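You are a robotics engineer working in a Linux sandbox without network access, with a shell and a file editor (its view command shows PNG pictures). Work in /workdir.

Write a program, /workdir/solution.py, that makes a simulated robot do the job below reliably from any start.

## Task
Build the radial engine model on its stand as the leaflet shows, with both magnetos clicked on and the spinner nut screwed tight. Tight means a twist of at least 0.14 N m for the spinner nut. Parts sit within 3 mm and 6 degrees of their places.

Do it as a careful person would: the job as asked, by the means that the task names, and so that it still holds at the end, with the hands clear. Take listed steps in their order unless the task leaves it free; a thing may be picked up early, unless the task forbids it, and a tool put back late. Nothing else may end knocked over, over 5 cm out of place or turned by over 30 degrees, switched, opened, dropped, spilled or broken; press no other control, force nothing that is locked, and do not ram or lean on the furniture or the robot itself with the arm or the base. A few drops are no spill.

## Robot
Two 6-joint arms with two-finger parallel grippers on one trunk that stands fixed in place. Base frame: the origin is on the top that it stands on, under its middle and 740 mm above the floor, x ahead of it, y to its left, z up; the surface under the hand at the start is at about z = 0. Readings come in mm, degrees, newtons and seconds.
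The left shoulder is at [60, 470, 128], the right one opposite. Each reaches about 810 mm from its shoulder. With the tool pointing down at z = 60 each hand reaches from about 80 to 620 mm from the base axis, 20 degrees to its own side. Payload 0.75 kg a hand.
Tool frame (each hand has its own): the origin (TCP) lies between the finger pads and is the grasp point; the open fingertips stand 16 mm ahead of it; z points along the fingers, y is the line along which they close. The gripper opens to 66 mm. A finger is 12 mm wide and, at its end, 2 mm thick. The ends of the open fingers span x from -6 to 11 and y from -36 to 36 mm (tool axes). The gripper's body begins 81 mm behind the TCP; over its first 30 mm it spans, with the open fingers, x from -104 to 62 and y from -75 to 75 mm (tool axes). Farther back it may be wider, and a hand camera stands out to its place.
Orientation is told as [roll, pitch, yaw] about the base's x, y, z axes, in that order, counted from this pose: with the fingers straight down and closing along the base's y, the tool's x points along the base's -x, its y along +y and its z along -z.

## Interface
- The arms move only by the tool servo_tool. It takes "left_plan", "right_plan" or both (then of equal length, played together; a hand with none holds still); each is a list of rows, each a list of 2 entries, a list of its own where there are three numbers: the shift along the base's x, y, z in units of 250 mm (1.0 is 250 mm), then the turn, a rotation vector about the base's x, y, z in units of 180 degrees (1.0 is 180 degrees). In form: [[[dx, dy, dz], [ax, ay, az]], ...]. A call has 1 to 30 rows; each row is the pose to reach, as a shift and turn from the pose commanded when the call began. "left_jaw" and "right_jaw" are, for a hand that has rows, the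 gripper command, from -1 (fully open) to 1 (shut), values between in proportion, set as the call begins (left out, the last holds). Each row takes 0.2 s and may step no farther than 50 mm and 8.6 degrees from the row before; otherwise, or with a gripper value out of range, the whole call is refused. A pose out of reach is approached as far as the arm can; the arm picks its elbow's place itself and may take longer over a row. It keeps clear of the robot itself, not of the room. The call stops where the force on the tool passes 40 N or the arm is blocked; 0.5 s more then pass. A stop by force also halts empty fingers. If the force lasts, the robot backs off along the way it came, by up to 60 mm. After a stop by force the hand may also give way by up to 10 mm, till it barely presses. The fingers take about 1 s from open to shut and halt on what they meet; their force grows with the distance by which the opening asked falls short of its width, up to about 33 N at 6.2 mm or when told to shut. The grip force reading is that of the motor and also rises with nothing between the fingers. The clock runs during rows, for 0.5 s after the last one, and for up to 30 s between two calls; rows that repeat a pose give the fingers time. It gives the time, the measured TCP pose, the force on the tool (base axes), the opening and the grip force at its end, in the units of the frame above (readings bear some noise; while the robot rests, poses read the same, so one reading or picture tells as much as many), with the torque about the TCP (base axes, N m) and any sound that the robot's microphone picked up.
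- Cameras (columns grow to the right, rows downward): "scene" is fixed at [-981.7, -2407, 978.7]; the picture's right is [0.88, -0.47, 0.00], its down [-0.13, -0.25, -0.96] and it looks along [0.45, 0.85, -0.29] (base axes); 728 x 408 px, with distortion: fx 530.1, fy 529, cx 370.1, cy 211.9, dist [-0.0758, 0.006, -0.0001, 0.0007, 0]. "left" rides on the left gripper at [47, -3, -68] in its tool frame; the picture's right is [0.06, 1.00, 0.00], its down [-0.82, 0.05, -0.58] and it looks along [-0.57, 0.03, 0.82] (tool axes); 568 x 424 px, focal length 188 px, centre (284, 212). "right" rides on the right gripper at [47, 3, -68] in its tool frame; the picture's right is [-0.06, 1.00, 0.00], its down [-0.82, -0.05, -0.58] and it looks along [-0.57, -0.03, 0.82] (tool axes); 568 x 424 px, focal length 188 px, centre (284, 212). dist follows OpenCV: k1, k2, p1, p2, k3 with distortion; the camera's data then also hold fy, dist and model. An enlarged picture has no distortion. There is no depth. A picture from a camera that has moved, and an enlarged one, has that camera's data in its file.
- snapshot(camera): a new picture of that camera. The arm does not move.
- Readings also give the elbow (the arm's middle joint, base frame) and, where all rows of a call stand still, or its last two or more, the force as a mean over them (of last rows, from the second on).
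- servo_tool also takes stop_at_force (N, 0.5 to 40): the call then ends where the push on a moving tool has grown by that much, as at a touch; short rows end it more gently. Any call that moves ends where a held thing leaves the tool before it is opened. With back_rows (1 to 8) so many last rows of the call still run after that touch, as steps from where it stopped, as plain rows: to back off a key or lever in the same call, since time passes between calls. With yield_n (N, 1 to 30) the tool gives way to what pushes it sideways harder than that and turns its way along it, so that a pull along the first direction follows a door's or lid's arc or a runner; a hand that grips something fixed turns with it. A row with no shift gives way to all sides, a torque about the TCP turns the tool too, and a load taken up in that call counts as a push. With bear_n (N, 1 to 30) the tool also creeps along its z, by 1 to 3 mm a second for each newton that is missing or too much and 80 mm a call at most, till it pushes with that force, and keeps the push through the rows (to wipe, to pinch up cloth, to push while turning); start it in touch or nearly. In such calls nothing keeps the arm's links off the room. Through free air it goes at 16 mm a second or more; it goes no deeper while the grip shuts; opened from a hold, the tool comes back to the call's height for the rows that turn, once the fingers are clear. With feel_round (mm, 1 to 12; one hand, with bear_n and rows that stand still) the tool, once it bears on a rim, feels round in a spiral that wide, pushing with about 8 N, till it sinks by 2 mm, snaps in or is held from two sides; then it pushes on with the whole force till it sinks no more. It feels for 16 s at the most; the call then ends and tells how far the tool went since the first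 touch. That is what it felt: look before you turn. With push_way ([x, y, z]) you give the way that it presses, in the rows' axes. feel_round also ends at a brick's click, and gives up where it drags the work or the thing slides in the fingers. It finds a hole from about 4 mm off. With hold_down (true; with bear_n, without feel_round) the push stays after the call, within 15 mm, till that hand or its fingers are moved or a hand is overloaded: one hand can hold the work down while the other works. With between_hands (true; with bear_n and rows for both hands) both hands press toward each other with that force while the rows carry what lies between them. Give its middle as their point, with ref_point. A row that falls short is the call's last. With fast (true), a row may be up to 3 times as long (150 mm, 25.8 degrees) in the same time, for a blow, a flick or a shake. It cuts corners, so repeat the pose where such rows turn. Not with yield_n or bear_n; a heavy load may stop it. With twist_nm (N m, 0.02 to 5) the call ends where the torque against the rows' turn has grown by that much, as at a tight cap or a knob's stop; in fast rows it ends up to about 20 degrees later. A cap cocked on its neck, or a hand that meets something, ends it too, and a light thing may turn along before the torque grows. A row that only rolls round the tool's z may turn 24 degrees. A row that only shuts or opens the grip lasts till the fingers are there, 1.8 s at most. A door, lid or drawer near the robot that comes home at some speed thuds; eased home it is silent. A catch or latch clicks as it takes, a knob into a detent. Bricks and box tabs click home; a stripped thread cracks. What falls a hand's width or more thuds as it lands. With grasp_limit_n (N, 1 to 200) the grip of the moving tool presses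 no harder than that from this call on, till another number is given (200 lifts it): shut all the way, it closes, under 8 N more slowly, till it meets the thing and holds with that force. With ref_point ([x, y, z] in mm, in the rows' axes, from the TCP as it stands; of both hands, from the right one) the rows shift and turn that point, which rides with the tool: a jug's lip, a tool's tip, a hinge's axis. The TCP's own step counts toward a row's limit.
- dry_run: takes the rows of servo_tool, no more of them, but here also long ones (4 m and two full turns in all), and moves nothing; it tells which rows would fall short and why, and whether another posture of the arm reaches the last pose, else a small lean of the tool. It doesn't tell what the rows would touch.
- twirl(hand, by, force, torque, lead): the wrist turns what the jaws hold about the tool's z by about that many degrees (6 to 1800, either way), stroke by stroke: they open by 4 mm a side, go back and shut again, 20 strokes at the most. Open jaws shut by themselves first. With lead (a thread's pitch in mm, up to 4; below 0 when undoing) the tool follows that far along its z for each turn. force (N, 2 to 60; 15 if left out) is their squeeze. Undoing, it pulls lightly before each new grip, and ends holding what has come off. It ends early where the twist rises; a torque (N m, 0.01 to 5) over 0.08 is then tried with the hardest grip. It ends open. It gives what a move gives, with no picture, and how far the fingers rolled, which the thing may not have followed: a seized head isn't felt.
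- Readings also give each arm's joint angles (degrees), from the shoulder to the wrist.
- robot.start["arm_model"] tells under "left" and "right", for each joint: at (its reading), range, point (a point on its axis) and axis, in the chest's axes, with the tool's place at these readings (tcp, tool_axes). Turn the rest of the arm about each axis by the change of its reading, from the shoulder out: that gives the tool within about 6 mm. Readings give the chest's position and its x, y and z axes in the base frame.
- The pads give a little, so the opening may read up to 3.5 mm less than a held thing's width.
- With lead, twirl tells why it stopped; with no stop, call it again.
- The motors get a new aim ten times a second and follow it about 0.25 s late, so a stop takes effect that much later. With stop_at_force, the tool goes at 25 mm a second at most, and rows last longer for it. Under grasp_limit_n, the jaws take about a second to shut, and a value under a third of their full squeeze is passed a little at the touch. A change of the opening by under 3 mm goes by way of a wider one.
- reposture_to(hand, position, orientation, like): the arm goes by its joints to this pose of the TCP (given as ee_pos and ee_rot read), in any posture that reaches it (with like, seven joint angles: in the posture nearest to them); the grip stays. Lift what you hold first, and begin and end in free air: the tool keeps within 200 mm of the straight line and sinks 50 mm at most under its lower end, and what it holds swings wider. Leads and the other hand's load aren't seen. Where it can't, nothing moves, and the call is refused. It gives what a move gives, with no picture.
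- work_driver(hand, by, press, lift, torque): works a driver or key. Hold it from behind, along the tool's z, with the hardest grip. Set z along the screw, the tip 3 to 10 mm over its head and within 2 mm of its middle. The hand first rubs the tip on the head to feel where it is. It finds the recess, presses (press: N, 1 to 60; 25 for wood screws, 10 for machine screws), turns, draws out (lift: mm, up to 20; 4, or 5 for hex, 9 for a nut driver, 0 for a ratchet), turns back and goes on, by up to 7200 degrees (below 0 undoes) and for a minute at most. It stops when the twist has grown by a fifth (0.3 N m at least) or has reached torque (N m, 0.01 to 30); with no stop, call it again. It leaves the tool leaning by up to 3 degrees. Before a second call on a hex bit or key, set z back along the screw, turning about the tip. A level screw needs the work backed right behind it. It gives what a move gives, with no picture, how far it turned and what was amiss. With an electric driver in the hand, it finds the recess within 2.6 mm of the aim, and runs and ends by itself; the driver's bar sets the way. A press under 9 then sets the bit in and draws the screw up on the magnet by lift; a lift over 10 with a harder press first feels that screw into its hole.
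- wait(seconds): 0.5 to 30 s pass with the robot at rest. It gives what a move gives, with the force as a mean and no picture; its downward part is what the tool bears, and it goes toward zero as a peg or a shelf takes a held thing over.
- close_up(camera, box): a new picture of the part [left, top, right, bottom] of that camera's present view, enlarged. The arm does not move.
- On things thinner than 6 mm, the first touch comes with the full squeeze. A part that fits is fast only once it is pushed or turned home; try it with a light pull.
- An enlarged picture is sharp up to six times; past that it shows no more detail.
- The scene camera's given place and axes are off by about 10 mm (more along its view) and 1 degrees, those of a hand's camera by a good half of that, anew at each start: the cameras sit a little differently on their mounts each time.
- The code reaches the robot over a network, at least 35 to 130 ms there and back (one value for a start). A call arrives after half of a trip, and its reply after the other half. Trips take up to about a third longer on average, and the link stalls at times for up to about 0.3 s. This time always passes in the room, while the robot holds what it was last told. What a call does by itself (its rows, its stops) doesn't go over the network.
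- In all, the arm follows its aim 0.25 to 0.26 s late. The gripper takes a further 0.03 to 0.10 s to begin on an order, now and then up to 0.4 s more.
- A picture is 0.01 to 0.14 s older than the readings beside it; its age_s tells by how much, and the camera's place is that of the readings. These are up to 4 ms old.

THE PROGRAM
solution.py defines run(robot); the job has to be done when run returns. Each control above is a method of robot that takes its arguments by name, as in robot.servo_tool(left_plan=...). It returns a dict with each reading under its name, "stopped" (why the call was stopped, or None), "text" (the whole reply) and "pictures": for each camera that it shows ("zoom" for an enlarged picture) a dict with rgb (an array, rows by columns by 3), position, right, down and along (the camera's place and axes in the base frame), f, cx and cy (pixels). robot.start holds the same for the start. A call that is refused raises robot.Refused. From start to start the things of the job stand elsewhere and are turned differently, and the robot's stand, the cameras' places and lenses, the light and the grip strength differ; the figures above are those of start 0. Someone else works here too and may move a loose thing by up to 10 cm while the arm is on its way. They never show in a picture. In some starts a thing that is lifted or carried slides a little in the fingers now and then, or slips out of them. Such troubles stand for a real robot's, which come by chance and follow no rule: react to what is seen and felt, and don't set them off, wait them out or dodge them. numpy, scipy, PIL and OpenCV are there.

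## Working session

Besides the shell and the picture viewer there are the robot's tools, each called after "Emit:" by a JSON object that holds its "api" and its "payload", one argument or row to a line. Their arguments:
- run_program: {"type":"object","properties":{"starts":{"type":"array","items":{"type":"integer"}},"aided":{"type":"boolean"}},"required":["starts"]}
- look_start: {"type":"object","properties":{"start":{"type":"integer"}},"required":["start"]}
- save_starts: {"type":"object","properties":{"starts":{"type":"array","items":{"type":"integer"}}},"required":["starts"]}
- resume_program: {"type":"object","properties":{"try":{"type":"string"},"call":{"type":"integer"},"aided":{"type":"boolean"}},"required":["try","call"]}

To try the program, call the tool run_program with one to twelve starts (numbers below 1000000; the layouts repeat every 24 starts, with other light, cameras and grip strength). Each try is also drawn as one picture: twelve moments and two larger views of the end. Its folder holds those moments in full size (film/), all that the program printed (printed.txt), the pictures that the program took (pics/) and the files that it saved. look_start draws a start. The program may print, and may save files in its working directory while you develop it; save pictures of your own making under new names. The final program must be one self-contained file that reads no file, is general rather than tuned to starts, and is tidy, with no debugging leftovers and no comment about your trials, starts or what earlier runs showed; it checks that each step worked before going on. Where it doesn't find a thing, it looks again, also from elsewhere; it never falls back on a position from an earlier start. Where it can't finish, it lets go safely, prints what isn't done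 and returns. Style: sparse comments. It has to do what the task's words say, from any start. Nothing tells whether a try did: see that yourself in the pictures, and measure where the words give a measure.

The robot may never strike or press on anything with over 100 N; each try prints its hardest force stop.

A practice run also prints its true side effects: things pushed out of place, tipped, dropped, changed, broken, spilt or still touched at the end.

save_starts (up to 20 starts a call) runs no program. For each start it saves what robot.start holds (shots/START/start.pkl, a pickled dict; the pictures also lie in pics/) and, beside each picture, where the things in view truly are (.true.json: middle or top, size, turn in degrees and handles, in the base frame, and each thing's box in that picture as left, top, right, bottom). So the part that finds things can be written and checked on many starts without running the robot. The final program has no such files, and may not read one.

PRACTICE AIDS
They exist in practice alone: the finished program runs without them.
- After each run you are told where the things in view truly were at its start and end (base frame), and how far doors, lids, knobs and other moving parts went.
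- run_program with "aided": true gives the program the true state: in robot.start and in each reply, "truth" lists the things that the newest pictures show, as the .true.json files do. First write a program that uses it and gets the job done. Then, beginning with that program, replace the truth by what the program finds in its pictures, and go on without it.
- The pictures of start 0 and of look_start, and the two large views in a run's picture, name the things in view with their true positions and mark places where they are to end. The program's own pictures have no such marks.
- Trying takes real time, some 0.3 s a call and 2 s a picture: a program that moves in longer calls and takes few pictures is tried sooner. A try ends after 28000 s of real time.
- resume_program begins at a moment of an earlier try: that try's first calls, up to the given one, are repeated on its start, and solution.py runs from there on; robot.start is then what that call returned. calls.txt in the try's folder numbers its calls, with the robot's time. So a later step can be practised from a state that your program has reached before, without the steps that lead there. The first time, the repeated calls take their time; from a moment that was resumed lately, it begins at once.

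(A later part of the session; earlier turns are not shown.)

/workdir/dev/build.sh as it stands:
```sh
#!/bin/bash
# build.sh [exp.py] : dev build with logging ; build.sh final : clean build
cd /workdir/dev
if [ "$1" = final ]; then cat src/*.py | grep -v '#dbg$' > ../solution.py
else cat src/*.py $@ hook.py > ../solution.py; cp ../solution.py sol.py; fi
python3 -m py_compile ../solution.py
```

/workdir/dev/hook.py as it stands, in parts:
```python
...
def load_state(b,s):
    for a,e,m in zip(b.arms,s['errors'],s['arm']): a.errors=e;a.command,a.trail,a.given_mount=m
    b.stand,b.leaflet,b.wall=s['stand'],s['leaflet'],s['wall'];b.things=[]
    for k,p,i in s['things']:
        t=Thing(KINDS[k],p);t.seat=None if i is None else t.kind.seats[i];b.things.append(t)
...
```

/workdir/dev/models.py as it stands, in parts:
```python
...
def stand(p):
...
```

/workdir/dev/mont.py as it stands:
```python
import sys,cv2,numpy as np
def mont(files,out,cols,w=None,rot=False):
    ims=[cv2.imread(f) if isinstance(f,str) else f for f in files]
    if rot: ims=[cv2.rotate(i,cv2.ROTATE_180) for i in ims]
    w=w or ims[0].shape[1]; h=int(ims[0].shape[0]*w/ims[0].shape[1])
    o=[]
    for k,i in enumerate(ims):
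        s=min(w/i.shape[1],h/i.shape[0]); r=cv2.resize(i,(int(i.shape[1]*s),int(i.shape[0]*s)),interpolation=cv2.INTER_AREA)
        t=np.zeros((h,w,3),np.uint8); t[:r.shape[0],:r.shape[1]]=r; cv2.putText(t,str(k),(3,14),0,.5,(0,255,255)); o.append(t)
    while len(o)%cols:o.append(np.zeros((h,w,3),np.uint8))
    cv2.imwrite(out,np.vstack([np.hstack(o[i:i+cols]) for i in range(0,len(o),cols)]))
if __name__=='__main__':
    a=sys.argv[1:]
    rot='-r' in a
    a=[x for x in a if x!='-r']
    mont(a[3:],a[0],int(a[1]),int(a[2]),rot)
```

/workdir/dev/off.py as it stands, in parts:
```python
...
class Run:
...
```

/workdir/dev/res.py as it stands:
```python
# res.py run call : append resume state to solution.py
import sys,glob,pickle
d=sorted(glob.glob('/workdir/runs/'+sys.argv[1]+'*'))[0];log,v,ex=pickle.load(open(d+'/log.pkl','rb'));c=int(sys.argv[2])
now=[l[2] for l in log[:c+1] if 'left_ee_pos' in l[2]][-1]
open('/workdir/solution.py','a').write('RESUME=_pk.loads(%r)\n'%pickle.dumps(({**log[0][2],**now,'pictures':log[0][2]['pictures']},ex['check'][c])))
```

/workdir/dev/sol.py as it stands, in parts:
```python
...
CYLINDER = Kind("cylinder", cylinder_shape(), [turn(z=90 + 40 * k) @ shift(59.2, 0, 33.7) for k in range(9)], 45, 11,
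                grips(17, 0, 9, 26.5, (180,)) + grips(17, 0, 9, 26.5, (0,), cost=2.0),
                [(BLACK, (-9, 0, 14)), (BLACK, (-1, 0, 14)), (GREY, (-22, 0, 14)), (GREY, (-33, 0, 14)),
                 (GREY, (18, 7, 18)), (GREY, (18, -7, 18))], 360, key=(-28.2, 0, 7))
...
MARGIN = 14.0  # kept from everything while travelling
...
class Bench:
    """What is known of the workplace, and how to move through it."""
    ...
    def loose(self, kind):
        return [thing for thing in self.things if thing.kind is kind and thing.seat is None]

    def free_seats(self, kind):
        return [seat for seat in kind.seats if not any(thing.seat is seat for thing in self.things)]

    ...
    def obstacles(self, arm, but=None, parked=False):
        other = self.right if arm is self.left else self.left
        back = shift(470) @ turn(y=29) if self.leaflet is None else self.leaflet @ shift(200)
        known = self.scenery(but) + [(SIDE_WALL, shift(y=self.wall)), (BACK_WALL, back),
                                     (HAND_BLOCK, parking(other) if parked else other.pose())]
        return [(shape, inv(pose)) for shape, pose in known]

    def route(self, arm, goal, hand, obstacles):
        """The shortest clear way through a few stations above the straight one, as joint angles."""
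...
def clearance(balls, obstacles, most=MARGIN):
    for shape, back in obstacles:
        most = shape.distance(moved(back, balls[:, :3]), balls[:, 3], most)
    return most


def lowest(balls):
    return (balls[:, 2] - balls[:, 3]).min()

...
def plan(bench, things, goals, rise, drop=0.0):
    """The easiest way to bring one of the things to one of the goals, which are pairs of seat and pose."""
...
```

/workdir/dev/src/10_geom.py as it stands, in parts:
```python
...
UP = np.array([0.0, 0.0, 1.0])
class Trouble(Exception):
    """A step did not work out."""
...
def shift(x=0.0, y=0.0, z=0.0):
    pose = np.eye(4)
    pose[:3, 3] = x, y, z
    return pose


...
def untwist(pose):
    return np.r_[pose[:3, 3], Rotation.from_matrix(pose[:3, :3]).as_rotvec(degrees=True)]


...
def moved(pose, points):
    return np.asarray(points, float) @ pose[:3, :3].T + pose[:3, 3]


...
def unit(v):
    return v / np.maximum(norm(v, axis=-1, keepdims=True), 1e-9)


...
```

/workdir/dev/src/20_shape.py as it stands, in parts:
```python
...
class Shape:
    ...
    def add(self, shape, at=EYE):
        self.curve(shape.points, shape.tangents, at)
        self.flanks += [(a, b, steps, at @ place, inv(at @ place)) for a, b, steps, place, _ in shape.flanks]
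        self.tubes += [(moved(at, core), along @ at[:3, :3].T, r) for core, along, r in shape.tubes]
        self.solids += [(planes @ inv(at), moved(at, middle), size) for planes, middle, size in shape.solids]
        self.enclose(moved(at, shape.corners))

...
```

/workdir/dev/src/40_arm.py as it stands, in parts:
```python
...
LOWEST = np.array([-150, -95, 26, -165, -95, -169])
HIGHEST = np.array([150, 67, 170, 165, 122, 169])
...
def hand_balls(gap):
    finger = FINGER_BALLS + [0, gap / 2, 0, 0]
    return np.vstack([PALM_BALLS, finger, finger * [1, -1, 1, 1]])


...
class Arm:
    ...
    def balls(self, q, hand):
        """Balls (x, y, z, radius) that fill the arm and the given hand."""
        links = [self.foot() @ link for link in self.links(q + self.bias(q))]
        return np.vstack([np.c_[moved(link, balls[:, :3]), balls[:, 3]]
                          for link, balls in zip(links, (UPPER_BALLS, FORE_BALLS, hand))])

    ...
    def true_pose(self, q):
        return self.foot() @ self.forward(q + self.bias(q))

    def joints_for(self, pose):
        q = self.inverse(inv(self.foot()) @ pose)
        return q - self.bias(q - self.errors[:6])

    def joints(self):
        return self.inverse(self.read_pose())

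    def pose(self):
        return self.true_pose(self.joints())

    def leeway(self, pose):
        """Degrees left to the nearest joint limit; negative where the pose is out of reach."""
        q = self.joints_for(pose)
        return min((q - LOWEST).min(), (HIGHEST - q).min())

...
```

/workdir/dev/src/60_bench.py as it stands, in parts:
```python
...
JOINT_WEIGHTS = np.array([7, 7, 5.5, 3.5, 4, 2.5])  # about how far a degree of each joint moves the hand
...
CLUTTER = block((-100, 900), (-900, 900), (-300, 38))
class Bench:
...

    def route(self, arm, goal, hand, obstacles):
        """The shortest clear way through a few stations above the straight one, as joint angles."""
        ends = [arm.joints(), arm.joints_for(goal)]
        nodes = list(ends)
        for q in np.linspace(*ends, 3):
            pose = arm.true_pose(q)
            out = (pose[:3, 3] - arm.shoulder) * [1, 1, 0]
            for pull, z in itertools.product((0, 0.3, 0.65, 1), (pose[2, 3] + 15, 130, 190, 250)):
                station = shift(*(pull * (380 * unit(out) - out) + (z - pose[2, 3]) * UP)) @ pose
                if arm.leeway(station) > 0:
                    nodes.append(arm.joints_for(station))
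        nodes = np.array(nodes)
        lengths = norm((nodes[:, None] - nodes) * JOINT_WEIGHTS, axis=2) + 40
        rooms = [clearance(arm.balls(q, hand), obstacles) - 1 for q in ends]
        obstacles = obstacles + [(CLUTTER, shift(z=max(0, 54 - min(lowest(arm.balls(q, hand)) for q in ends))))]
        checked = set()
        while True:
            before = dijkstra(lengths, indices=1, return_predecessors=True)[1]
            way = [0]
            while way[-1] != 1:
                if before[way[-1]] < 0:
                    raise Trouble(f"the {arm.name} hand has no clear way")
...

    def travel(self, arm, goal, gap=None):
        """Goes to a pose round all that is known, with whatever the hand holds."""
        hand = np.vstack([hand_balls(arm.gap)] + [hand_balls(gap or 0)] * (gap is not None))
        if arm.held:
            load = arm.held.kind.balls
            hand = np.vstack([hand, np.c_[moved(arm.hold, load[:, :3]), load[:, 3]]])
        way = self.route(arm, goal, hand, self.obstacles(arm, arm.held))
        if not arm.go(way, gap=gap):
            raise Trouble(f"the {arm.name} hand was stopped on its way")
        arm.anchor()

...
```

```bash
cd /workdir/dev; mkdir -p bak; cp -r src bak/src_012; cat >> off.py <<'E'
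def bench_at(r,call,check=None):
    """a Bench with the readings of that call and the last checkpoint before it"""
    st=dict(r.log[0][2])
    b=Bench(types.SimpleNamespace(start=st))
    b.link.now=[l[2] for l in r.log[:call+1] if 'left_ee_pos' in l[2]][-1]
    load_state(b,r.extra['check'][check or max(c for c in r.extra['check'] if c<=call)]);return b
E
cat > t1.py <<'E'
from off import *
r=Run('012');b=bench_at(r,374)
kind=CYLINDER
goals=[(s,b.stand@s) for s in b.free_seats(kind)]
job=plan(b,b.loose(kind),goals,kind.over)
b.link.now=r.log[382][2]
arm=job.arm;arm.held=job.thing;arm.hold=inv(job.grip.tool);arm.grip=job.grip
goal=job.goal@shift(z=45)@inv(arm.hold)
print(arm.joints(),arm.joints_for(goal),goal[:3,3],arm.pose()[:3,3],b.wall,untwist(b.stand))
hand=np.vstack([hand_balls(arm.gap),np.c_[moved(arm.hold,kind.balls[:,:3]),kind.balls[:,3]]])
obs=b.obstacles(arm,arm.held)
for q in np.linspace(arm.joints(),arm.joints_for(goal),8):
    print(q,[round(clearance(arm.balls(q,hand),[o],40)) for o in obs],lowest(arm.balls(q,hand)))
E
python3 t1.py
```

```text
[ 82.67 -13.72 134.49  -1.1   58.37 -23.46] [56.29 50.96 32.8  -1.2  94.99 16.08] [384.22   0.92 103.3 ] [ 95.86 228.51  79.83] 595.0 [321.79  51.27   0.     0.     0.   -88.88]
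[ 82.67 -13.72 134.49  -1.1   58.37 -23.46] [40, 40, 40, 40, 40, 40, 40, 40, 40, 40, 40, 40, 40, 40, 40, 40, 40, 40, 40, 40, 40, 40, 26, 40, 40] 53.77445288263188
[ 78.9   -4.48 119.97  -1.11  63.6  -17.81] [40, 40, 40, 40, 40, 40, 40, 40, 40, 40, 40, 40, 40, 40, 40, 40, 40, 40, 40, 40, 40, 40, 40, 40, 40] 76.55370666319808
[ 75.13   4.76 105.44  -1.12  68.83 -12.16] [40, 40, 40, 40, 40, 40, 40, 40, 40, 40, 40, 40, 40, 40, 40, 40, 40, 40, 40, 40, 40, 40, 40, 40, 40] 92.48456514871823
[71.37 14.   90.91 -1.14 74.07 -6.51] [40, 40, 40, 40, 40, 40, 40, 40, 40, 40, 40, 40, 40, 40, 40, 40, 40, 40, 40, 40, 40, 40, 40, 40, 40] 101.60258046651023
[67.6  23.24 76.38 -1.15 79.3  -0.86] [40, 40, 40, 40, 40, 40, 40, 40, 40, 40, 40, 40, 40, 40, 40, 40, 40, 40, 40, 40, 40, 40, 40, 40, 40] 104.13760629299466
[63.83 32.48 61.86 -1.17 84.53  4.78] [40, 10, 40, 40, 40, 40, 40, 40, 40, 40, 40, 40, 40, 40, 40, 40, 40, 40, 40, 40, 40, 40, 40, 40, 40] 100.49612027429691
[60.06 41.72 47.33 -1.18 89.76 10.43] [40, 8, 40, 40, 40, 40, 40, 34, 40, 40, 40, 40, 32, 40, 40, 40, 40, 40, 40, 40, 40, 40, 40, 40, 40] 91.26017608222676
[56.29 50.96 32.8  -1.2  94.99 16.08] [40, 17, 40, 40, 40, 40, 40, 34, 40, 34, 40, 26, 26, 40, 40, 40, 40, 40, 40, 40, 40, 40, 40, 40, 40] 77.16763725395072
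```

```bash
cd /workdir/dev; python3 - <<'E'
import re
p='src/60_bench.py';s=open(p).read()
s=s.replace("""                if arm.leeway(station) > 0:
                    nodes.append(arm.joints_for(station))
        nodes = np.array(nodes)
""","""                nodes.append(arm.joints_for(station))
            nodes += [q + [0, -back, 0, 0, back, 0] for back in (3, 7, 12)]
        nodes = np.array(ends + [q for q in nodes if (q > LOWEST).all() and (q < HIGHEST).all()])
""").replace("nodes = list(ends)\n","nodes = []\n")
open(p,'w').write(s)
E
./build.sh; python3 res.py 012 374
```

```text
(no output)
```

Emit:
{"api": "resume_program", "payload": {
  "try": "012_start4",
  "call": 374
}}

```text
start 4: the program ran to its end; ended at 620 s after 8 calls; force stops 0; side effects: re cyl5 is still touched; picture: runs/013_start4/film.png
truly, at the start (base frame, mm): engine stand middle [342.0, 28.0, 69.0], turned -89.0 degrees; exhaust ring middle [415.0, -224.0, 6.0], turned -93.0 degrees; engine cylinder middle [121.0, 105.0, 15.0], turned -20.0 degrees; engine cylinder middle [241.0, 381.0, 15.0], turned -71.0 degrees; engine cylinder middle [253.0, 282.0, 15.0], turned 145.0 degrees; engine cylinder middle [258.0, 192.0, 15.0], turned -167.0 degrees; engine cylinder middle [184.0, -3.0, 15.0], turned -90.0 degrees; engine cylinder middle [103.0, 250.0, 15.0], turned -105.0 degrees; engine cylinder middle [394.0, 152.0, 15.0], turned 6.0 degrees; engine cylinder middle [343.0, 270.0, 15.0], turned 73.0 degrees; engine cylinder middle [504.0, 375.0, 15.0], turned -85.0 degrees; front crankcase middle [260.0, -129.0, 15.0], turned -103.0 degrees; ignition ring middle [217.0, -279.0, 10.0], turned -44.0 degrees; brass spacer middle [599.0, -256.0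, 6.0], turned -110.0 degrees; wooden propeller middle [471.0, -8.0, 7.0], turned -89.0 degrees; magneto middle [343.0, -346.0, 11.0], turned 16.0 degrees
truly, at the end (base frame, mm): engine stand middle [322.0, 50.0, 69.0], turned -89.0 degrees; exhaust ring middle [322.0, 50.0, 28.0], turned -65.0 degrees; engine cylinder middle [333.0, -7.0, 49.0], turned -78.0 degrees; engine cylinder middle [366.0, 88.0, 49.0], turned 40.0 degrees; engine cylinder middle [381.0, 51.0, 49.0], turned 0.0 degrees; engine cylinder middle [292.0, 101.0, 49.0], turned 120.0 degrees; engine cylinder middle [293.0, -1.0, 49.0], turned -119.0 degrees; engine cylinder middle [103.0, 249.0, 71.0], turned -105.0 degrees; engine cylinder middle [267.0, 29.0, 49.0], turned -159.0 degrees; engine cylinder middle [266.0, 70.0, 49.0], turned 161.0 degrees; engine cylinder middle [331.0, 108.0, 49.0], turned 80.0 degrees; front crankcase middle [260.0, -129.0, 15.0], turned -103.0 degrees; ignition ring middle [217.0, -279.0, 10.0], turned -44.0 degrees; gear housing middle [169.0, 214.0, 11.0], turned -123.0 degrees; brass spacer middle [599.0, -256.0, 6.0], turned -110.0 degrees; wooden propeller middle [471.0, -8.0, 7.0], turned -89.0 degrees
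ne 1456, in run
    build(bench)
    ~~~~~^^^^^^^
  File "solution.py", line 1443, in build
    mount(bench, job)
    ~~~~~^^^^^^^^^^^^
  File "solution.py", line 1402, in mount
    bench.travel(arm, bench.stand @ seat @ shift(z=kind.over) @ inv(arm.hold))
    ~~~~~~~~~~~~^^^^^^^^^^^^^^^^^^^^^^^^^^^^^^^^^^^^^^^^^^^^^^^^^^^^^^^^^^^^^^
  File "solution.py", line 1054, in travel
    way = self.route(arm, goal, hand, self.obstacles(arm, arm.held))
  File "solution.py", line 1032, in route
    raise Trouble(f"the {arm.name} hand has no clear way")
<run_path>.Trouble: the left hand has no clear way
```

```bash
cd /workdir/dev; cat >> t1.py <<'E'
q=arm.joints_for(goal)
for back in (0,3,7,12): 
    qq=q+[0,-back,0,0,back,0];print(qq,clearance(arm.balls(qq,hand),obs,40),arm.true_pose(qq)[:3,3])
oc=sol.clearance
def cl(balls,obstacles,most=MARGIN):
    v=oc(balls,obstacles,most)
    if v<0: print(len(balls),[(i,round(oc(balls,[o],0),1)) for i,o in enumerate(obstacles) if oc(balls,[o],0)<0])
    return v
sol.clearance=cl
print(b.route(arm,goal,hand,obs))
E
python3 t1.py | tail -n +10 | head -40
```

```text
[56.29 50.96 32.8  -1.2  94.99 16.08] 17.243319069209022 [384.22   0.92 103.3 ]
[56.29 47.96 32.8  -1.2  97.99 16.08] 7.802422702281017 [378.63   9.22 132.82]
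[ 56.29  43.96  32.8   -1.2  101.99  16.08] 14.789872492582077 [369.82  22.24 171.29]
[ 56.29  38.96  32.8   -1.2  106.99  16.08] 40 [356.69  41.56 217.69]
11913 [(1, -12.6)]
6270 [(1, -12.7)]
6688 [(1, -13.8)]
6061 [(1, -12.9)]
6688 [(1, -14.1)]
6270 [(1, -13.8)]
7524 [(1, -14.7)]
7315 [(1, -15.1)]
10868 [(1, -11.3)]
8151 [(1, -16.0)]
7942 [(1, -15.7)]
6688 [(1, -15.2)]
9823 [(1, -9.8)]
5643 [(1, -13.3)]
6270 [(1, -14.5)]
9614 [(1, -10.6)]
6897 [(1, -16.0)]
8987 [(1, -18.5)]
209 [(1, -8.3)]
8987 [(1, -18.0)]
209 [(1, -8.3)]
8569 [(1, -8.8)]
7524 [(1, -17.1)]
10868 [(1, -11.8)]
11704 [(1, -17.6)]
209 [(1, -6.2)]
8778 [(1, -8.1)]
11913 [(1, -13.0)]
6897 [(1, -16.3)]
2717 [(1, -16.7)]
6061 [(1, -21.4)]
6061 [(1, -22.0)]
8151 [(1, -9.3)]
5434 [(1, -17.7)]
9196 [(1, -11.4)]
5643 [(1, -15.2)]Traceback (most recent call last):
  File "/workdir/dev/t1.py", line 23, in <module>
    print(b.route(arm,goal,hand,obs))
          ~~~~~~~^^^^^^^^^^^^^^^^^^^
  File "/workdir/dev/sol.py", line 1032, in route
    raise Trouble(f"the {arm.name} hand has no clear way")
sol.Trouble: the left hand has no clear way
```

```bash
cd /workdir/dev; python3 - <<'E'
p='src/60_bench.py';s=open(p).read()
a=s.index("    def route(self");b=s.index("    def travel(self")
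s=s[:a]+s[b:]
s=s.replace("""        way = self.route(arm, goal, hand, self.obstacles(arm, arm.held))
        if not arm.go""","""        ways = (route(arm, goal, hand, self.obstacles(arm, arm.held), margin) for margin in (MARGIN, 9, 5))
        way = next((way for way in ways if way is not None), None)
        if way is None:
            raise Trouble(f"the {arm.name} hand has no clear way")
        if not arm.go""")
s+='''

def stations(arm, ends):
    """Joint angles beside and above the straight way between two others."""
    found = []
    for q in np.linspace(*ends, 3):
        pose = arm.true_pose(q)
        out = (pose[:3, 3] - arm.shoulder) * [1, 1, 0]
        for pull, z in itertools.product((0, 0.3, 0.65, 1), (pose[2, 3] + 15, 130, 190, 250)):
            found.append(arm.joints_for(shift(*(pull * (380 * unit(out) - out) + (z - pose[2, 3]) * UP)) @ pose))
        found += [q + [aside, -back, 0, 0, back, 0] for aside in (-7, 0, 7) for back in (1, 6, 12)]
    return [q for q in found if (q > LOWEST).all() and (q < HIGHEST).all()]


def route(arm, goal, hand, obstacles, margin):
    """The shortest way that keeps the margin, except near its ends, as joint angles; None if there is none."""
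    ends = [arm.joints(), arm.joints_for(goal)]
    rooms = [clearance(arm.balls(q, hand), obstacles) - 1 for q in ends]
    obstacles = obstacles + [(CLUTTER, shift(z=max(0, 54 - min(lowest(arm.balls(q, hand)) for q in ends))))]

    def clear(joints):
        needs = [min(margin, *(rooms + 0.15 * norm((q - ends) * JOINT_WEIGHTS, axis=1))) for q in joints]
        swept = np.vstack([arm.balls(q, hand) + [0, 0, 0, need] for q, need in zip(joints, needs)])
        return clearance(swept, obstacles, 0) >= 0

    def between(a, b):
        return np.linspace(a, b, int(norm((a - b) * JOINT_WEIGHTS) / 12) + 3)

    if clear(between(*ends)):
        return ends[1:]
    nodes = np.array(ends + [q for q in stations(arm, ends) if clear([q])])
    lengths = norm((nodes[:, None] - nodes) * JOINT_WEIGHTS, axis=2) + 40
    checked = set()
    while len(checked) < 250:
        before = dijkstra(lengths, indices=1, return_predecessors=True)[1]
        if before[0] < 0:
            break
        way = [0]
        while way[-1] != 1:
            way.append(before[way[-1]])
        legs = [leg for leg in zip(way, way[1:]) if leg not in checked]
        if not legs:
            return nodes[way[1:]]
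        a, b = min(legs, key=lambda leg: lengths[leg])
        checked.add((a, b))
        if not clear(between(nodes[a], nodes[b])):
            lengths[a, b] = lengths[b, a] = 0
    return None
'''
open(p,'w').write(s)
E
./build.sh; python3 res.py 012 374
```

```text
(no output)
```

Emit:
{"api": "resume_program", "payload": {
  "try": "012_start4",
  "call": 374
}}

```text
start 4: the program ran to its end; ended at 1100 s after 256 calls; force stops 0; side effects: none; picture: runs/014_start4/film.png
truly, at the start (base frame, mm): engine stand middle [342.0, 28.0, 69.0], turned -89.0 degrees; exhaust ring middle [415.0, -224.0, 6.0], turned -93.0 degrees; engine cylinder middle [121.0, 105.0, 15.0], turned -20.0 degrees; engine cylinder middle [241.0, 381.0, 15.0], turned -71.0 degrees; engine cylinder middle [253.0, 282.0, 15.0], turned 145.0 degrees; engine cylinder middle [258.0, 192.0, 15.0], turned -167.0 degrees; engine cylinder middle [184.0, -3.0, 15.0], turned -90.0 degrees; engine cylinder middle [103.0, 250.0, 15.0], turned -105.0 degrees; engine cylinder middle [394.0, 152.0, 15.0], turned 6.0 degrees; engine cylinder middle [343.0, 270.0, 15.0], turned 73.0 degrees; engine cylinder middle [504.0, 375.0, 15.0], turned -85.0 degrees; front crankcase middle [260.0, -129.0, 15.0], turned -103.0 degrees; ignition ring middle [217.0, -279.0, 10.0], turned -44.0 degrees; brass spacer middle [599.0, -256.0, 6.0], turned -110.0 degrees; wooden propeller middle [471.0, -8.0, 7.0], turned -89.0 degrees; magneto middle [343.0, -346.0, 11.0], turned 16.0 degrees
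truly, at the end (base frame, mm): engine stand middle [322.0, 51.0, 69.0], turned -89.0 degrees; exhaust ring middle [323.0, 51.0, 28.0], turned -65.0 degrees; engine cylinder middle [333.0, -7.0, 49.0], turned -78.0 degrees; engine cylinder middle [367.0, 89.0, 49.0], turned 40.0 degrees; engine cylinder middle [381.0, 51.0, 49.0], turned 1.0 degrees; engine cylinder middle [292.0, 101.0, 49.0], turned 120.0 degrees; engine cylinder middle [293.0, -1.0, 49.0], turned -119.0 degrees; engine cylinder middle [388.0, 1.0, 49.0], turned -37.0 degrees; engine cylinder middle [267.0, 29.0, 49.0], turned -159.0 degrees; engine cylinder middle [267.0, 70.0, 49.0], turned 161.0 degrees; engine cylinder middle [332.0, 109.0, 49.0], turned 80.0 degrees; front crankcase middle [322.0, 51.0, 73.0], turned -82.0 degrees; ignition ring middle [322.0, 51.0, 70.0], turned 91.0 degrees; gear housing middle [322.0, 51.0, 99.0], turned -118.0 degrees; brass spacer middle [323.0, 50.0, 116.0], turned -74.0 degrees; wooden propeller middle [322.0, 51.0, 129.0], turned -88.0 degrees
```

```bash
cd /workdir/runs/014*; grep -v settle notes.txt | cut -c1-260
```

```text
[c0 v-1 t608] PLAN cylinder 3.09 left 2.00 [100.63 249.42]
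[c2 v0 t612]   lying cylinder 0.51 0.77 [ 101.73  248.82   -1.04    0.11    0.07 -104.87] [ 0.31  1.22 -1.04  0.01  0.11 -0.68]
[c8 v0 t622]   grasp [ 0.11  1.42  0.02 -0.28  0.15 -0.67] [ 0.56  1.18  0.7  -0.18  0.36 -0.66] 25.80 33.1
[c10 v1 t624]   held 25.80 0.53 0.76 [ 0.44  0.34 -0.56 -0.65 -2.16 -1.75]
[c12 v2 t632]   held 25.70 0.45 0.74 [ 0.02 -0.01 -0.14  0.23 -0.27  0.61]
[c13 v3 t632]   stand (0.49223244, 635) 0.73 [ 0.79  0.18  0.16  0.03 -0.01 -0.06]
[c15 v4 t634]   held 25.70 0.43 0.77 [ 0.39 -0.17 -0.35  1.34  1.93  0.16]
[c16 v5 t634]   stand (0.47216755, 493) 0.69 [-0.7  -0.15  0.25  0.03  0.06 -0.04]
[c26 v5 t655]   lower -3 [ 2.43 -0.72  4.6  -0.17 -1.05 -0.1 ] [ 7.3 -9.3  6.6] 25.70
[c31 v6 t661]   stand (0.4219474, 705) 0.67 [ 0.25 -0.08 -0.08 -0.04 -0.01  0.09]
[c31 v6 t661] PLAN front crankcase 1.74 right 1.23 [ 260.8  -128.94]
[c34 v7 t670]   lying front crankcase 0.62 0.73 [ 260.75 -128.8    -0.95   -0.01   -0.07   76.99] [ 0.13  0.08 -0.95 -0.05 -0.05 -0.08]
[c38 v7 t677]   grasp [-0.5  -1.03 -0.16  0.   -0.29  0.29] [-0.2  -0.88  0.28  0.03 -0.2   0.38] 32.70 32.8
[c40 v8 t679]   held 32.70 0.67 0.74 [ 0.06  0.13  0.14 -0.03 -0.13 -0.08]
[c42 v9 t682]   held 32.70 0.66 0.74 [ 0.09 -0.    0.02 -0.08  0.17 -0.04]
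[c43 v10 t682]   stand (0.4947267, 446) 0.69 [-0.92 -0.48 -0.96 -0.07 -0.    0.18]
[c45 v11 t684]   held 32.70 0.66 0.75 [-0.02 -0.01  0.04 -0.01 -0.01  0.01]
[c46 v12 t684]   stand (0.46360707, 426) 0.67 [ 0.28  0.52 -0.46 -0.05  0.01 -0.06]
[c51 v12 t694]   lower 78 [ 0.44 -0.04 87.86 -0.42 -0.65  0.13] [4.1 6.8 6.8] 32.40
[c56 v13 t701]   stand (0.33145624, 756) 0.57 [ 0.43 -0.34  0.95  0.15  0.06 -0.31]
[c56 v13 t701] PLAN ignition ring 2.37 right 1.23 [ 218.83 -278.97]
[c58 v14 t706]   lying ignition ring 0.80 0.79 [ 218.63 -278.46   -0.76    0.04   -0.02  -43.3 ] [-0.5   0.23 -0.76  0.04 -0.01  0.4 ]
[c64 v14 t717]   grasp [ 0.08  0.7   0.13 -0.19  0.21 -0.34] [ 0.16  0.85  0.81 -0.32  0.2  -0.25] 12.80 32.9
[c66 v15 t719]   held 12.80 0.75 0.81 [ 0.25  0.35 -0.27  0.25 -0.36 -0.64]
[c68 v16 t725]   held 12.80 0.62 0.84 [-0.37 -0.1   0.2  -0.34  0.37 -0.35]
[c69 v17 t725]   stand (0.35540214, 953) 0.62 [ 0.63 -0.8   0.6   0.06 -0.12  0.19]
[c71 v18 t728]   held 12.80 0.65 0.81 [ 0.05 -0.07  0.04 -0.11  0.12  0.02]
[c72 v19 t728]   stand (0.32974705, 604) 0.50 [-0.71  0.78  0.31  0.03 -0.24  0.11]
[c80 v19 t745]   lower -3 [ 1.53 -0.03  0.94 -0.32 -0.43  0.03] [0.3 0.2 5.8] 12.80
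[c85 v20 t752]   stand (0.43115923, 1047) 0.63 [ 0.58 -0.42  0.17  0.09 -0.06 -0.05]
[c85 v20 t752] PLAN magneto 0.89 right 0.31 [ 345.59 -344.91]
[c88 v21 t760]   lying magneto 0.73 0.75 [ 344.78 -344.43   -0.22    0.04   -0.01    6.65] [-0.82  0.48 -0.22  0.04 -0.01  6.65]
[c93 v21 t769]   grasp [-0.03 -0.15  0.32  0.01  0.07 -0.14] [ 0.13 -0.72  0.68  0.17  0.08 -0.34] 14.30 32.7
[c95 v22 t771]   held 14.30 0.86 0.82 [-0.51  0.17  1.4  -0.08  0.17 -0.01]
[c97 v23 t775]   held 14.30 0.72 0.81 [ 0.13  0.   -0.13 -0.01  0.01  0.  ]
[c98 v24 t775]   stand (0.29754236, 676) 0.57 [-0.22  0.47  0.09  0.05 -0.09 -0.02]
[c100 v25 t776]   held 14.30 0.75 0.77 [-0.09 -0.    0.17  0.07  0.1  -0.01]
[c101 v26 t776]   stand (0.28171343, 614) 0.57 [-0.15  0.11  0.28  0.03 -0.06 -0.01]
[c106 v26 t787]   > servo_tool None heard: snap
[c106 v26 t787]   lower -3 [ 0.44 -3.28  7.17 -0.31 -0.92 -0.03] [ 2.5  1.6 12.5] 14.30
[c107 v26 t788]   lower -7 [ 0.43 -3.41  7.08 -0.42 -1.11  0.07] [ 0.  -0.2 15. ] 14.30
[c108 v26 t790]   lower -11 [ 0.52 -3.54  6.99 -0.52 -1.3   0.17] [-0.9 -2.9 16.2] 14.30
[c109 v26 t791]   lower -15 [ 0.62 -3.71  6.82 -0.72 -1.5   0.15] [-1.9 -3.9 19.2] 14.30
[c110 v26 t793]   lower -19 [ 1.12 -3.74  6.84 -0.83 -1.7   0.04] [-2.6 -4.5 23.2] 14.30
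[c111 v26 t794]   lower -23 [ 1.5  -4.2   6.57 -1.03 -2.1   0.03] [-2.1 -5.8 25.9] 14.40
[c112 v26 t795]   lower -27 [ 1.85 -4.63  5.99 -1.14 -2.2  -0.08] [-2.8 -7.5 28.8] 14.40
[c113 v26 t798]   lower -2 [ 1.13 -3.74  7.92 -0.53 -1.33 -0.54] [-4.  -5.5 -3.5] 14.40
[c118 v27 t804]   stand (0.31350473, 883) 0.55 [-0.28  0.02  0.09  0.05 -0.08  0.08]
[c118 v27 t804] PLAN magneto 1.99 right 1.23 [ 553.08 -237.18]
[c120 v28 t808]   lying magneto 0.66 0.70 [ 552.4  -237.19   -0.26    0.05    0.01   -3.52] [-0.68 -0.   -0.26  0.05  0.01 -3.52]
[c125 v28 t817]   grasp [-0.98 -0.9  -0.35  0.24  0.14  0.13] [-0.77 -0.97 -0.11  0.26  0.14  0.23] 14.40 33.0
[c127 v29 t819]   held 14.30 0.82 0.82 [-0.53  0.17  1.3  -0.02  0.09  0.  ]
[c129 v30 t826]   held 14.30 0.61 0.70 [ 0.48 -0.01  0.91  0.54  0.02 -0.2 ]
[c130 v31 t826]   stand (0.38273853, 496) 0.60 [ 0.35  0.02  0.32  0.09  0.03 -0.33]
[c132 v32 t828]   held 14.30 0.16 0.49 [-0.31  0.03  0.39  0.16  1.24 -0.07]
[c133 v33 t828]   stand (0.36671415, 459) 0.54 [-0.01 -0.02  0.55  0.06 -0.1  -0.01]
[c136 v33 t835]   lower -3 [ 2.56 -3.14 11.33 -0.49 -1.59 -0.5 ] [ 1.4  3.2 10. ] 14.30
[c137 v33 t836]   lower -7 [ 4.11 -4.1  10.89 -0.71 -2.08 -0.64] [ 1.5  2.7 12.5] 14.30
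[c138 v33 t838]   lower -11 [ 5.31 -4.49 10.67 -1.02 -2.67 -0.62] [ 1.9  5.2 14.2] 14.30
[c139 v33 t839]   lower -15 [ 5.96 -5.01 10.29 -1.13 -2.96 -0.63] [ 0.6  2.5 15.2] 14.30
[c140 v33 t840]   lower -19 [ 5.81 -6.65  2.79 -1.21 -2.75 -0.63] [ 1.9  3.  13.5] 14.30
[c141 v33 t842]   lower -23 [ 6.11 -6.78  2.6  -1.32 -2.94 -0.56] [ 0.   0.7 15.1] 14.30
[c142 v33 t843]   lower -27 [ 6.55 -7.1   2.62 -1.42 -3.23 -0.48] [ 1.6  3.4 17.2] 14.30
[c143 v33 t845]   lower -2 [-2.94 -4.85  6.91 -0.24 -0.58 -0.54] [-5.3 -6.7 -2.2] 14.30
[c148 v34 t852]   stand (0.34623265, 531) 0.59 [-0.19  0.1   0.33  0.1   0.08  0.09]
[c148 v34 t852] PLAN gear housing 0.98 left 0.00 [166.67 213.34]
[c151 v35 t862]   lying gear housing 0.60 0.68 [167.62 214.16   0.51  -0.09  -0.11  -2.93] [ 0.92  0.84  0.51 -0.08 -0.11 -1.69]
[c156 v35 t870]   grasp [ 0.79 -0.13  0.76  0.18  0.33  0.28] [1.6  0.47 0.95 0.18 0.53 0.38] 35.30 32.8
[c158 v36 t872]   held 35.30 0.65 0.75 [ 0.19  0.16  0.05 -0.03 -0.07 -0.05]
[c160 v37 t876]   held 35.30 0.72 0.77 [ 0.09  0.   -0.1   0.04 -0.08 -0.  ]
[c161 v38 t876]   stand (0.4166531, 823) 0.62 [-0.25  0.2   1.07 -0.11 -0.11  0.11]
[c163 v39 t878]   held 35.30 0.76 0.76 [-0.02  0.01  0.11 -0.03  0.1  -0.  ]
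[c164 v40 t878]   stand (0.41183624, 805) 0.61 [-0.02 -0.13  1.11 -0.11 -0.06  0.02]
[c174 v40 t898]   lower 48 [-0.26  0.1  48.44  0.12  0.11 -0.02] [ 5.  -8.9  1.7] 35.30
[c175 v40 t900]   lower 26 [ 0.21 -0.18 29.32 -0.08 -0.19  0.04] [ 0.8 -1.3  2.1] 35.30
[c180 v41 t906]   stand (0.35552967, 1161) 0.60 [-0.25  0.19  0.98 -0.09  0.06  0.03]
[c180 v41 t906] PLAN brass spacer 2.91 right 1.23 [ 600.71 -253.22]
[c183 v42 t915]   lying brass spacer 0.53 0.65 [ 600.21 -253.26   -0.17    0.03   -0.01    4.65] [-0.5  -0.02 -0.17  0.03 -0.01  3.58]
[c187 v42 t922]   grasp [-0.89 -0.44 -0.19  0.12 -0.13  0.1 ] [ 1.82 -0.44  2.24  0.1  -0.03  0.08] 16.30 33.2
[c189 v43 t924]   held 16.30 0.68 0.68 [ 0.63  0.2   0.82  0.03  0.34 -0.04]
[c191 v44 t928]   held 16.30 0.79 0.78 [ 0.03  0.01 -0.06  0.1   0.   -0.04]
[c192 v45 t928]   stand (0.29491118, 812) 0.53 [ 0.41 -0.55  0.4   0.13  0.06 -0.17]
[c194 v46 t930]   held 16.30 0.64 0.75 [ 0.    0.01  0.01 -0.05 -0.    0.02]
[c195 v47 t930]   stand (0.30518267, 784) 0.53 [-0.05  0.04  0.36  0.04 -0.09  0.  ]
[c201 v47 t943]   lower 26 [-0.33 -0.04 26.8   0.2  -0.16  0.25] [ 4.3 10.9  1.3] 16.30
[c202 v47 t945]   lower -3 [ 0.08 -0.45  5.4   0.07 -1.16  0.47] [-1.5 -1.6  6.4] 16.40
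[c207 v48 t952]   stand (0.28429097, 843) 0.53 [-0.03 -0.18  0.26  0.04  0.05 -0.03]
[c207 v48 t952] PLAN propeller 1.81 left 1.23 [471.65  -4.94]
[c210 v49 t962]   lying propeller 0.81 0.79 [471.91  -4.79  -0.41  -0.03   0.04  91.54] [ 0.14 -0.26 -0.41  0.01  0.04 -0.44]
[c215 v49 t971]   grasp [ 0.25 -0.63  0.1  -0.09  0.13  0.25] [-0.17 -0.53  0.38 -0.19  0.03  0.24] 26.40 33.3
[c217 v50 t973]   held 26.40 0.80 0.80 [-0.03  0.11  0.01 -0.22 -0.03 -0.2 ]
[c219 v51 t976]   held 26.40 0.71 0.81 [ 0.04  0.01 -0.03  0.36  0.16 -0.02]
[c220 v52 t976]   stand (0.3052021, 608) 0.51 [ 0.07  1.02  0.16 -0.01 -0.03  0.24]
[c222 v53 t978]   held 26.40 0.68 0.81 [-0.04  0.02  0.08 -0.39 -0.01 -0.05]
[c223 v54 t978]   stand (0.3045288, 590) 0.50 [-0.08 -0.08  0.33  0.01  0.02  0.  ]
[c227 v54 t986]   lower 14 [-0.06  0.26 14.82  0.03 -0.07  0.06] [-0.2 -0.3  3.6] 26.40
[c228 v54 t988]   lower -3 [ 0.51  0.62  5.19  0.32 -0.49  0.04] [-3.2  5.6 10.4] 26.60
[c233 v55 t995]   stand (0.31365666, 778) 0.52 [-0.2   0.12  0.64 -0.2   0.07 -0.12]
[c233 v55 t995] PLAN spinner nut 1.89 left 0.00 [397.78 397.62]
[c235 v56 t1000]   lying spinner nut 0.65 0.73 [398.06 397.86   0.39   0.02  -0.     1.98] [ 0.3   0.21  0.39  0.02 -0.01 -4.52]
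[c239 v56 t1006]   grasp [-0.38  0.98 -0.31 -0.11  0.05 -0.37] [-0.48  1.01  0.09 -0.11 -0.05 -0.37] 25.70 32.7
[c241 v57 t1008]   held 25.70 0.55 0.77 [ 0.59  0.08  1.02 -0.12 -2.98 -0.07]
[c243 v58 t1012]   held 25.70 0.64 0.77 [-0.29 -0.02  0.09 -0.45  3.37  0.  ]
[c244 v59 t1012]   stand (0.41258174, 779) 0.64 [ 0.14 -0.11  0.6  -0.15 -0.03  0.01]
[c246 v60 t1014]   held 25.70 0.61 0.80 [ 0.1   0.07 -0.47  0.97  0.93 -0.07]
[c247 v61 t1014]   stand (0.38143426, 754) 0.62 [ 0.12 -0.16  0.8  -0.11 -0.03  0.03]
[c250 v61 t1020]   lower 3 [-0.23 -0.24  7.98 -0.04 -0.58 -0.43] [ 0.2 -1.5  1. ] 25.30
[c251 v61 t1094]   > twirl None fingers rolled: 291.0 | strokes: 5
[c251 v61 t1094] [   1.67   -0.11    6.76    3.99    2.54 -174.47]
[c256 v62 t1100]   stand (0.33765304, 973) 0.58 [ 0.4  -0.11  0.51  0.19 -0.09 -0.1 ]
[c256 v62 t1100] real s 380.22 cpu 16.01
```

View /workdir/runs/014_start4/film.png

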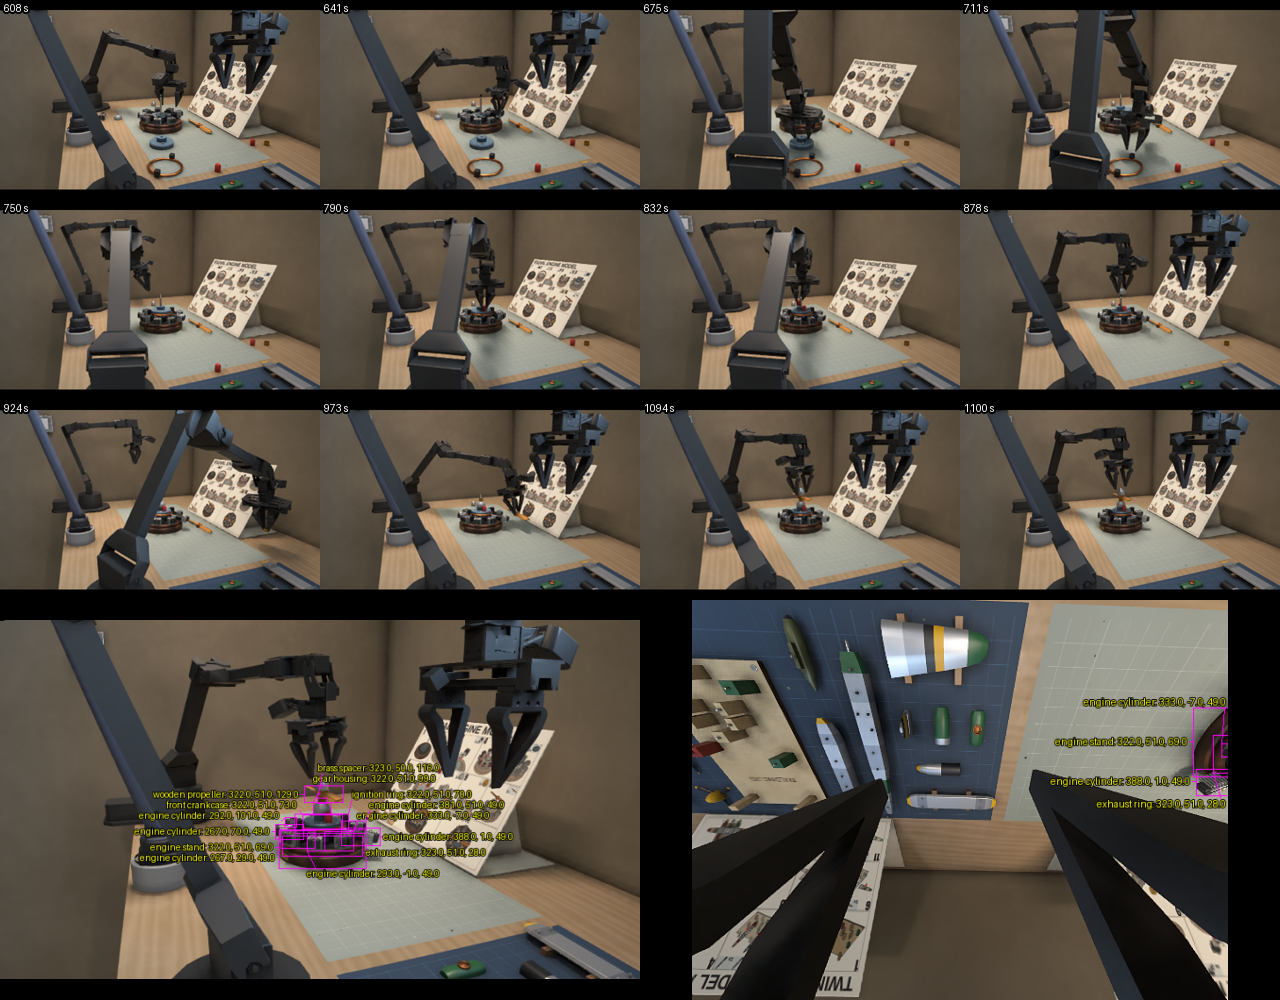

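```bash
cd /workdir/dev; cat mont.py; cat > sh.py <<'E'
# sh.py run cols v1 v2 ... : montage of overlays (vN) or raw (rN)
from off import *
r=Run(sys.argv[1]);ims=[]
for a in sys.argv[3:]:
    v=r.views[int(a.lstrip('r'))]
    im=cv2.imdecode(v['shown'][-1][1],1) if 'shown' in v and a[0]!='r' else cv2.rotate(cv2.imdecode(v['png'],1)[...,::-1],cv2.ROTATE_180)
    im=cv2.resize(im,(568,424),interpolation=cv2.INTER_AREA);cv2.putText(im,a,(5,20),0,.7,(0,255,255),2);ims.append(im)
c=int(sys.argv[2]);ims+=[ims[0]*0]*(-len(ims)%c)
cv2.imwrite('/tmp/m.png',np.vstack([np.hstack(ims[i:i+c]) for i in range(0,len(ims),c)]))
E
python3 sh.py 014 3 4 5 6 10 11 12; grep -E "^\[c(1[6-9]|2[0-6]|4[6-9]|5[01]) " ../runs/014*/notes.txt | cut -c1-160
```

```text
import sys,cv2,numpy as np
def mont(files,out,cols,w=None,rot=False):
    ims=[cv2.imread(f) if isinstance(f,str) else f for f in files]
    if rot: ims=[cv2.rotate(i,cv2.ROTATE_180) for i in ims]
    w=w or ims[0].shape[1]; h=int(ims[0].shape[0]*w/ims[0].shape[1])
    o=[]
    for k,i in enumerate(ims):
        s=min(w/i.shape[1],h/i.shape[0]); r=cv2.resize(i,(int(i.shape[1]*s),int(i.shape[0]*s)),interpolation=cv2.INTER_AREA)
        t=np.zeros((h,w,3),np.uint8); t[:r.shape[0],:r.shape[1]]=r; cv2.putText(t,str(k),(3,14),0,.5,(0,255,255)); o.append(t)
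    while len(o)%cols:o.append(np.zeros((h,w,3),np.uint8))
    cv2.imwrite(out,np.vstack([np.hstack(o[i:i+cols]) for i in range(0,len(o),cols)]))
if __name__=='__main__':
    a=sys.argv[1:]
    rot='-r' in a
    a=[x for x in a if x!='-r']
    mont(a[3:],a[0],int(a[1]),int(a[2]),rot)
[c16 v5 t634]   stand (0.47216755, 493) 0.69 [-0.7  -0.15  0.25  0.03  0.06 -0.04]
[c16 v5 t634]    settle [1.27 0.27 5.49] 2.50 [-0.54  2.72 -3.78  1.78  2.78 -0.59]
[c17 v5 t637]    settle [ 0.43 -1.06 -0.91] 0.46 [-0.05  0.27 -0.6   0.08  0.78 -0.14]
[c18 v5 t639]    settle [ 0.23 -0.2  -1.62] 0.10 [ 0.03  0.   -0.31 -0.03  0.37 -0.06]
[c19 v5 t641]    settle [-0.39  0.55  0.07] 0.40 [ 0.06  0.1  -0.2  -0.08 -0.04 -0.31]
[c20 v5 t643]    settle [-0.35  0.38 -3.04] 0.28 [-0.09  0.09 -0.76  0.23  0.55 -0.17]
[c21 v5 t645]    settle [-0.32  0.39  2.66] 0.47 [-0.01 -0.04  0.57 -0.08 -0.64  0.44]
[c22 v5 t647]    settle [0.09 0.54 0.86] 0.31 [ 0.05 -0.08  0.29  0.01 -0.38 -0.2 ]
[c23 v5 t648]    settle [ 0.08 -0.61  0.68] 0.32 [-0.04 -0.02  0.19  0.1  -0.05 -0.31]
[c24 v5 t651]    settle [ 0.5  -1.68 -1.91] 0.44 [-0.05 -0.26  0.18 -0.07  0.37  0.26]
[c26 v5 t655]   lower -3 [ 2.43 -0.72  4.6  -0.17 -1.05 -0.1 ] [ 7.3 -9.3  6.6] 25.70
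[c46 v12 t684]   stand (0.46360707, 426) 0.67 [ 0.28  0.52 -0.46 -0.05  0.01 -0.06]
[c46 v12 t684]    settle [ 1.37 -0.8   1.97] 0.63 [ 0.01  0.13  0.12  0.39 -0.12 -0.57]
[c47 v12 t686]    settle [-1.05  0.08  3.96] 0.65 [-0.13  0.62 -0.42  0.07  0.32  0.24]
[c48 v12 t688]    settle [-1.43  0.99  1.54] 0.48 [ 0.03 -0.03  0.33 -0.51 -0.23  0.13]
[c49 v12 t690]    settle [-1.05  0.41 -2.35] 0.20 [-0.2  -0.   -0.43  0.24  0.35 -0.16]
[c50 v12 t692]    settle [ 0.22 -0.31 -0.59] 0.03 [ 0.03  0.1  -0.29  0.    0.22  0.02]
[c51 v12 t694]   lower 78 [ 0.44 -0.04 87.86 -0.42 -0.65  0.13] [4.1 6.8 6.8] 32.40
```

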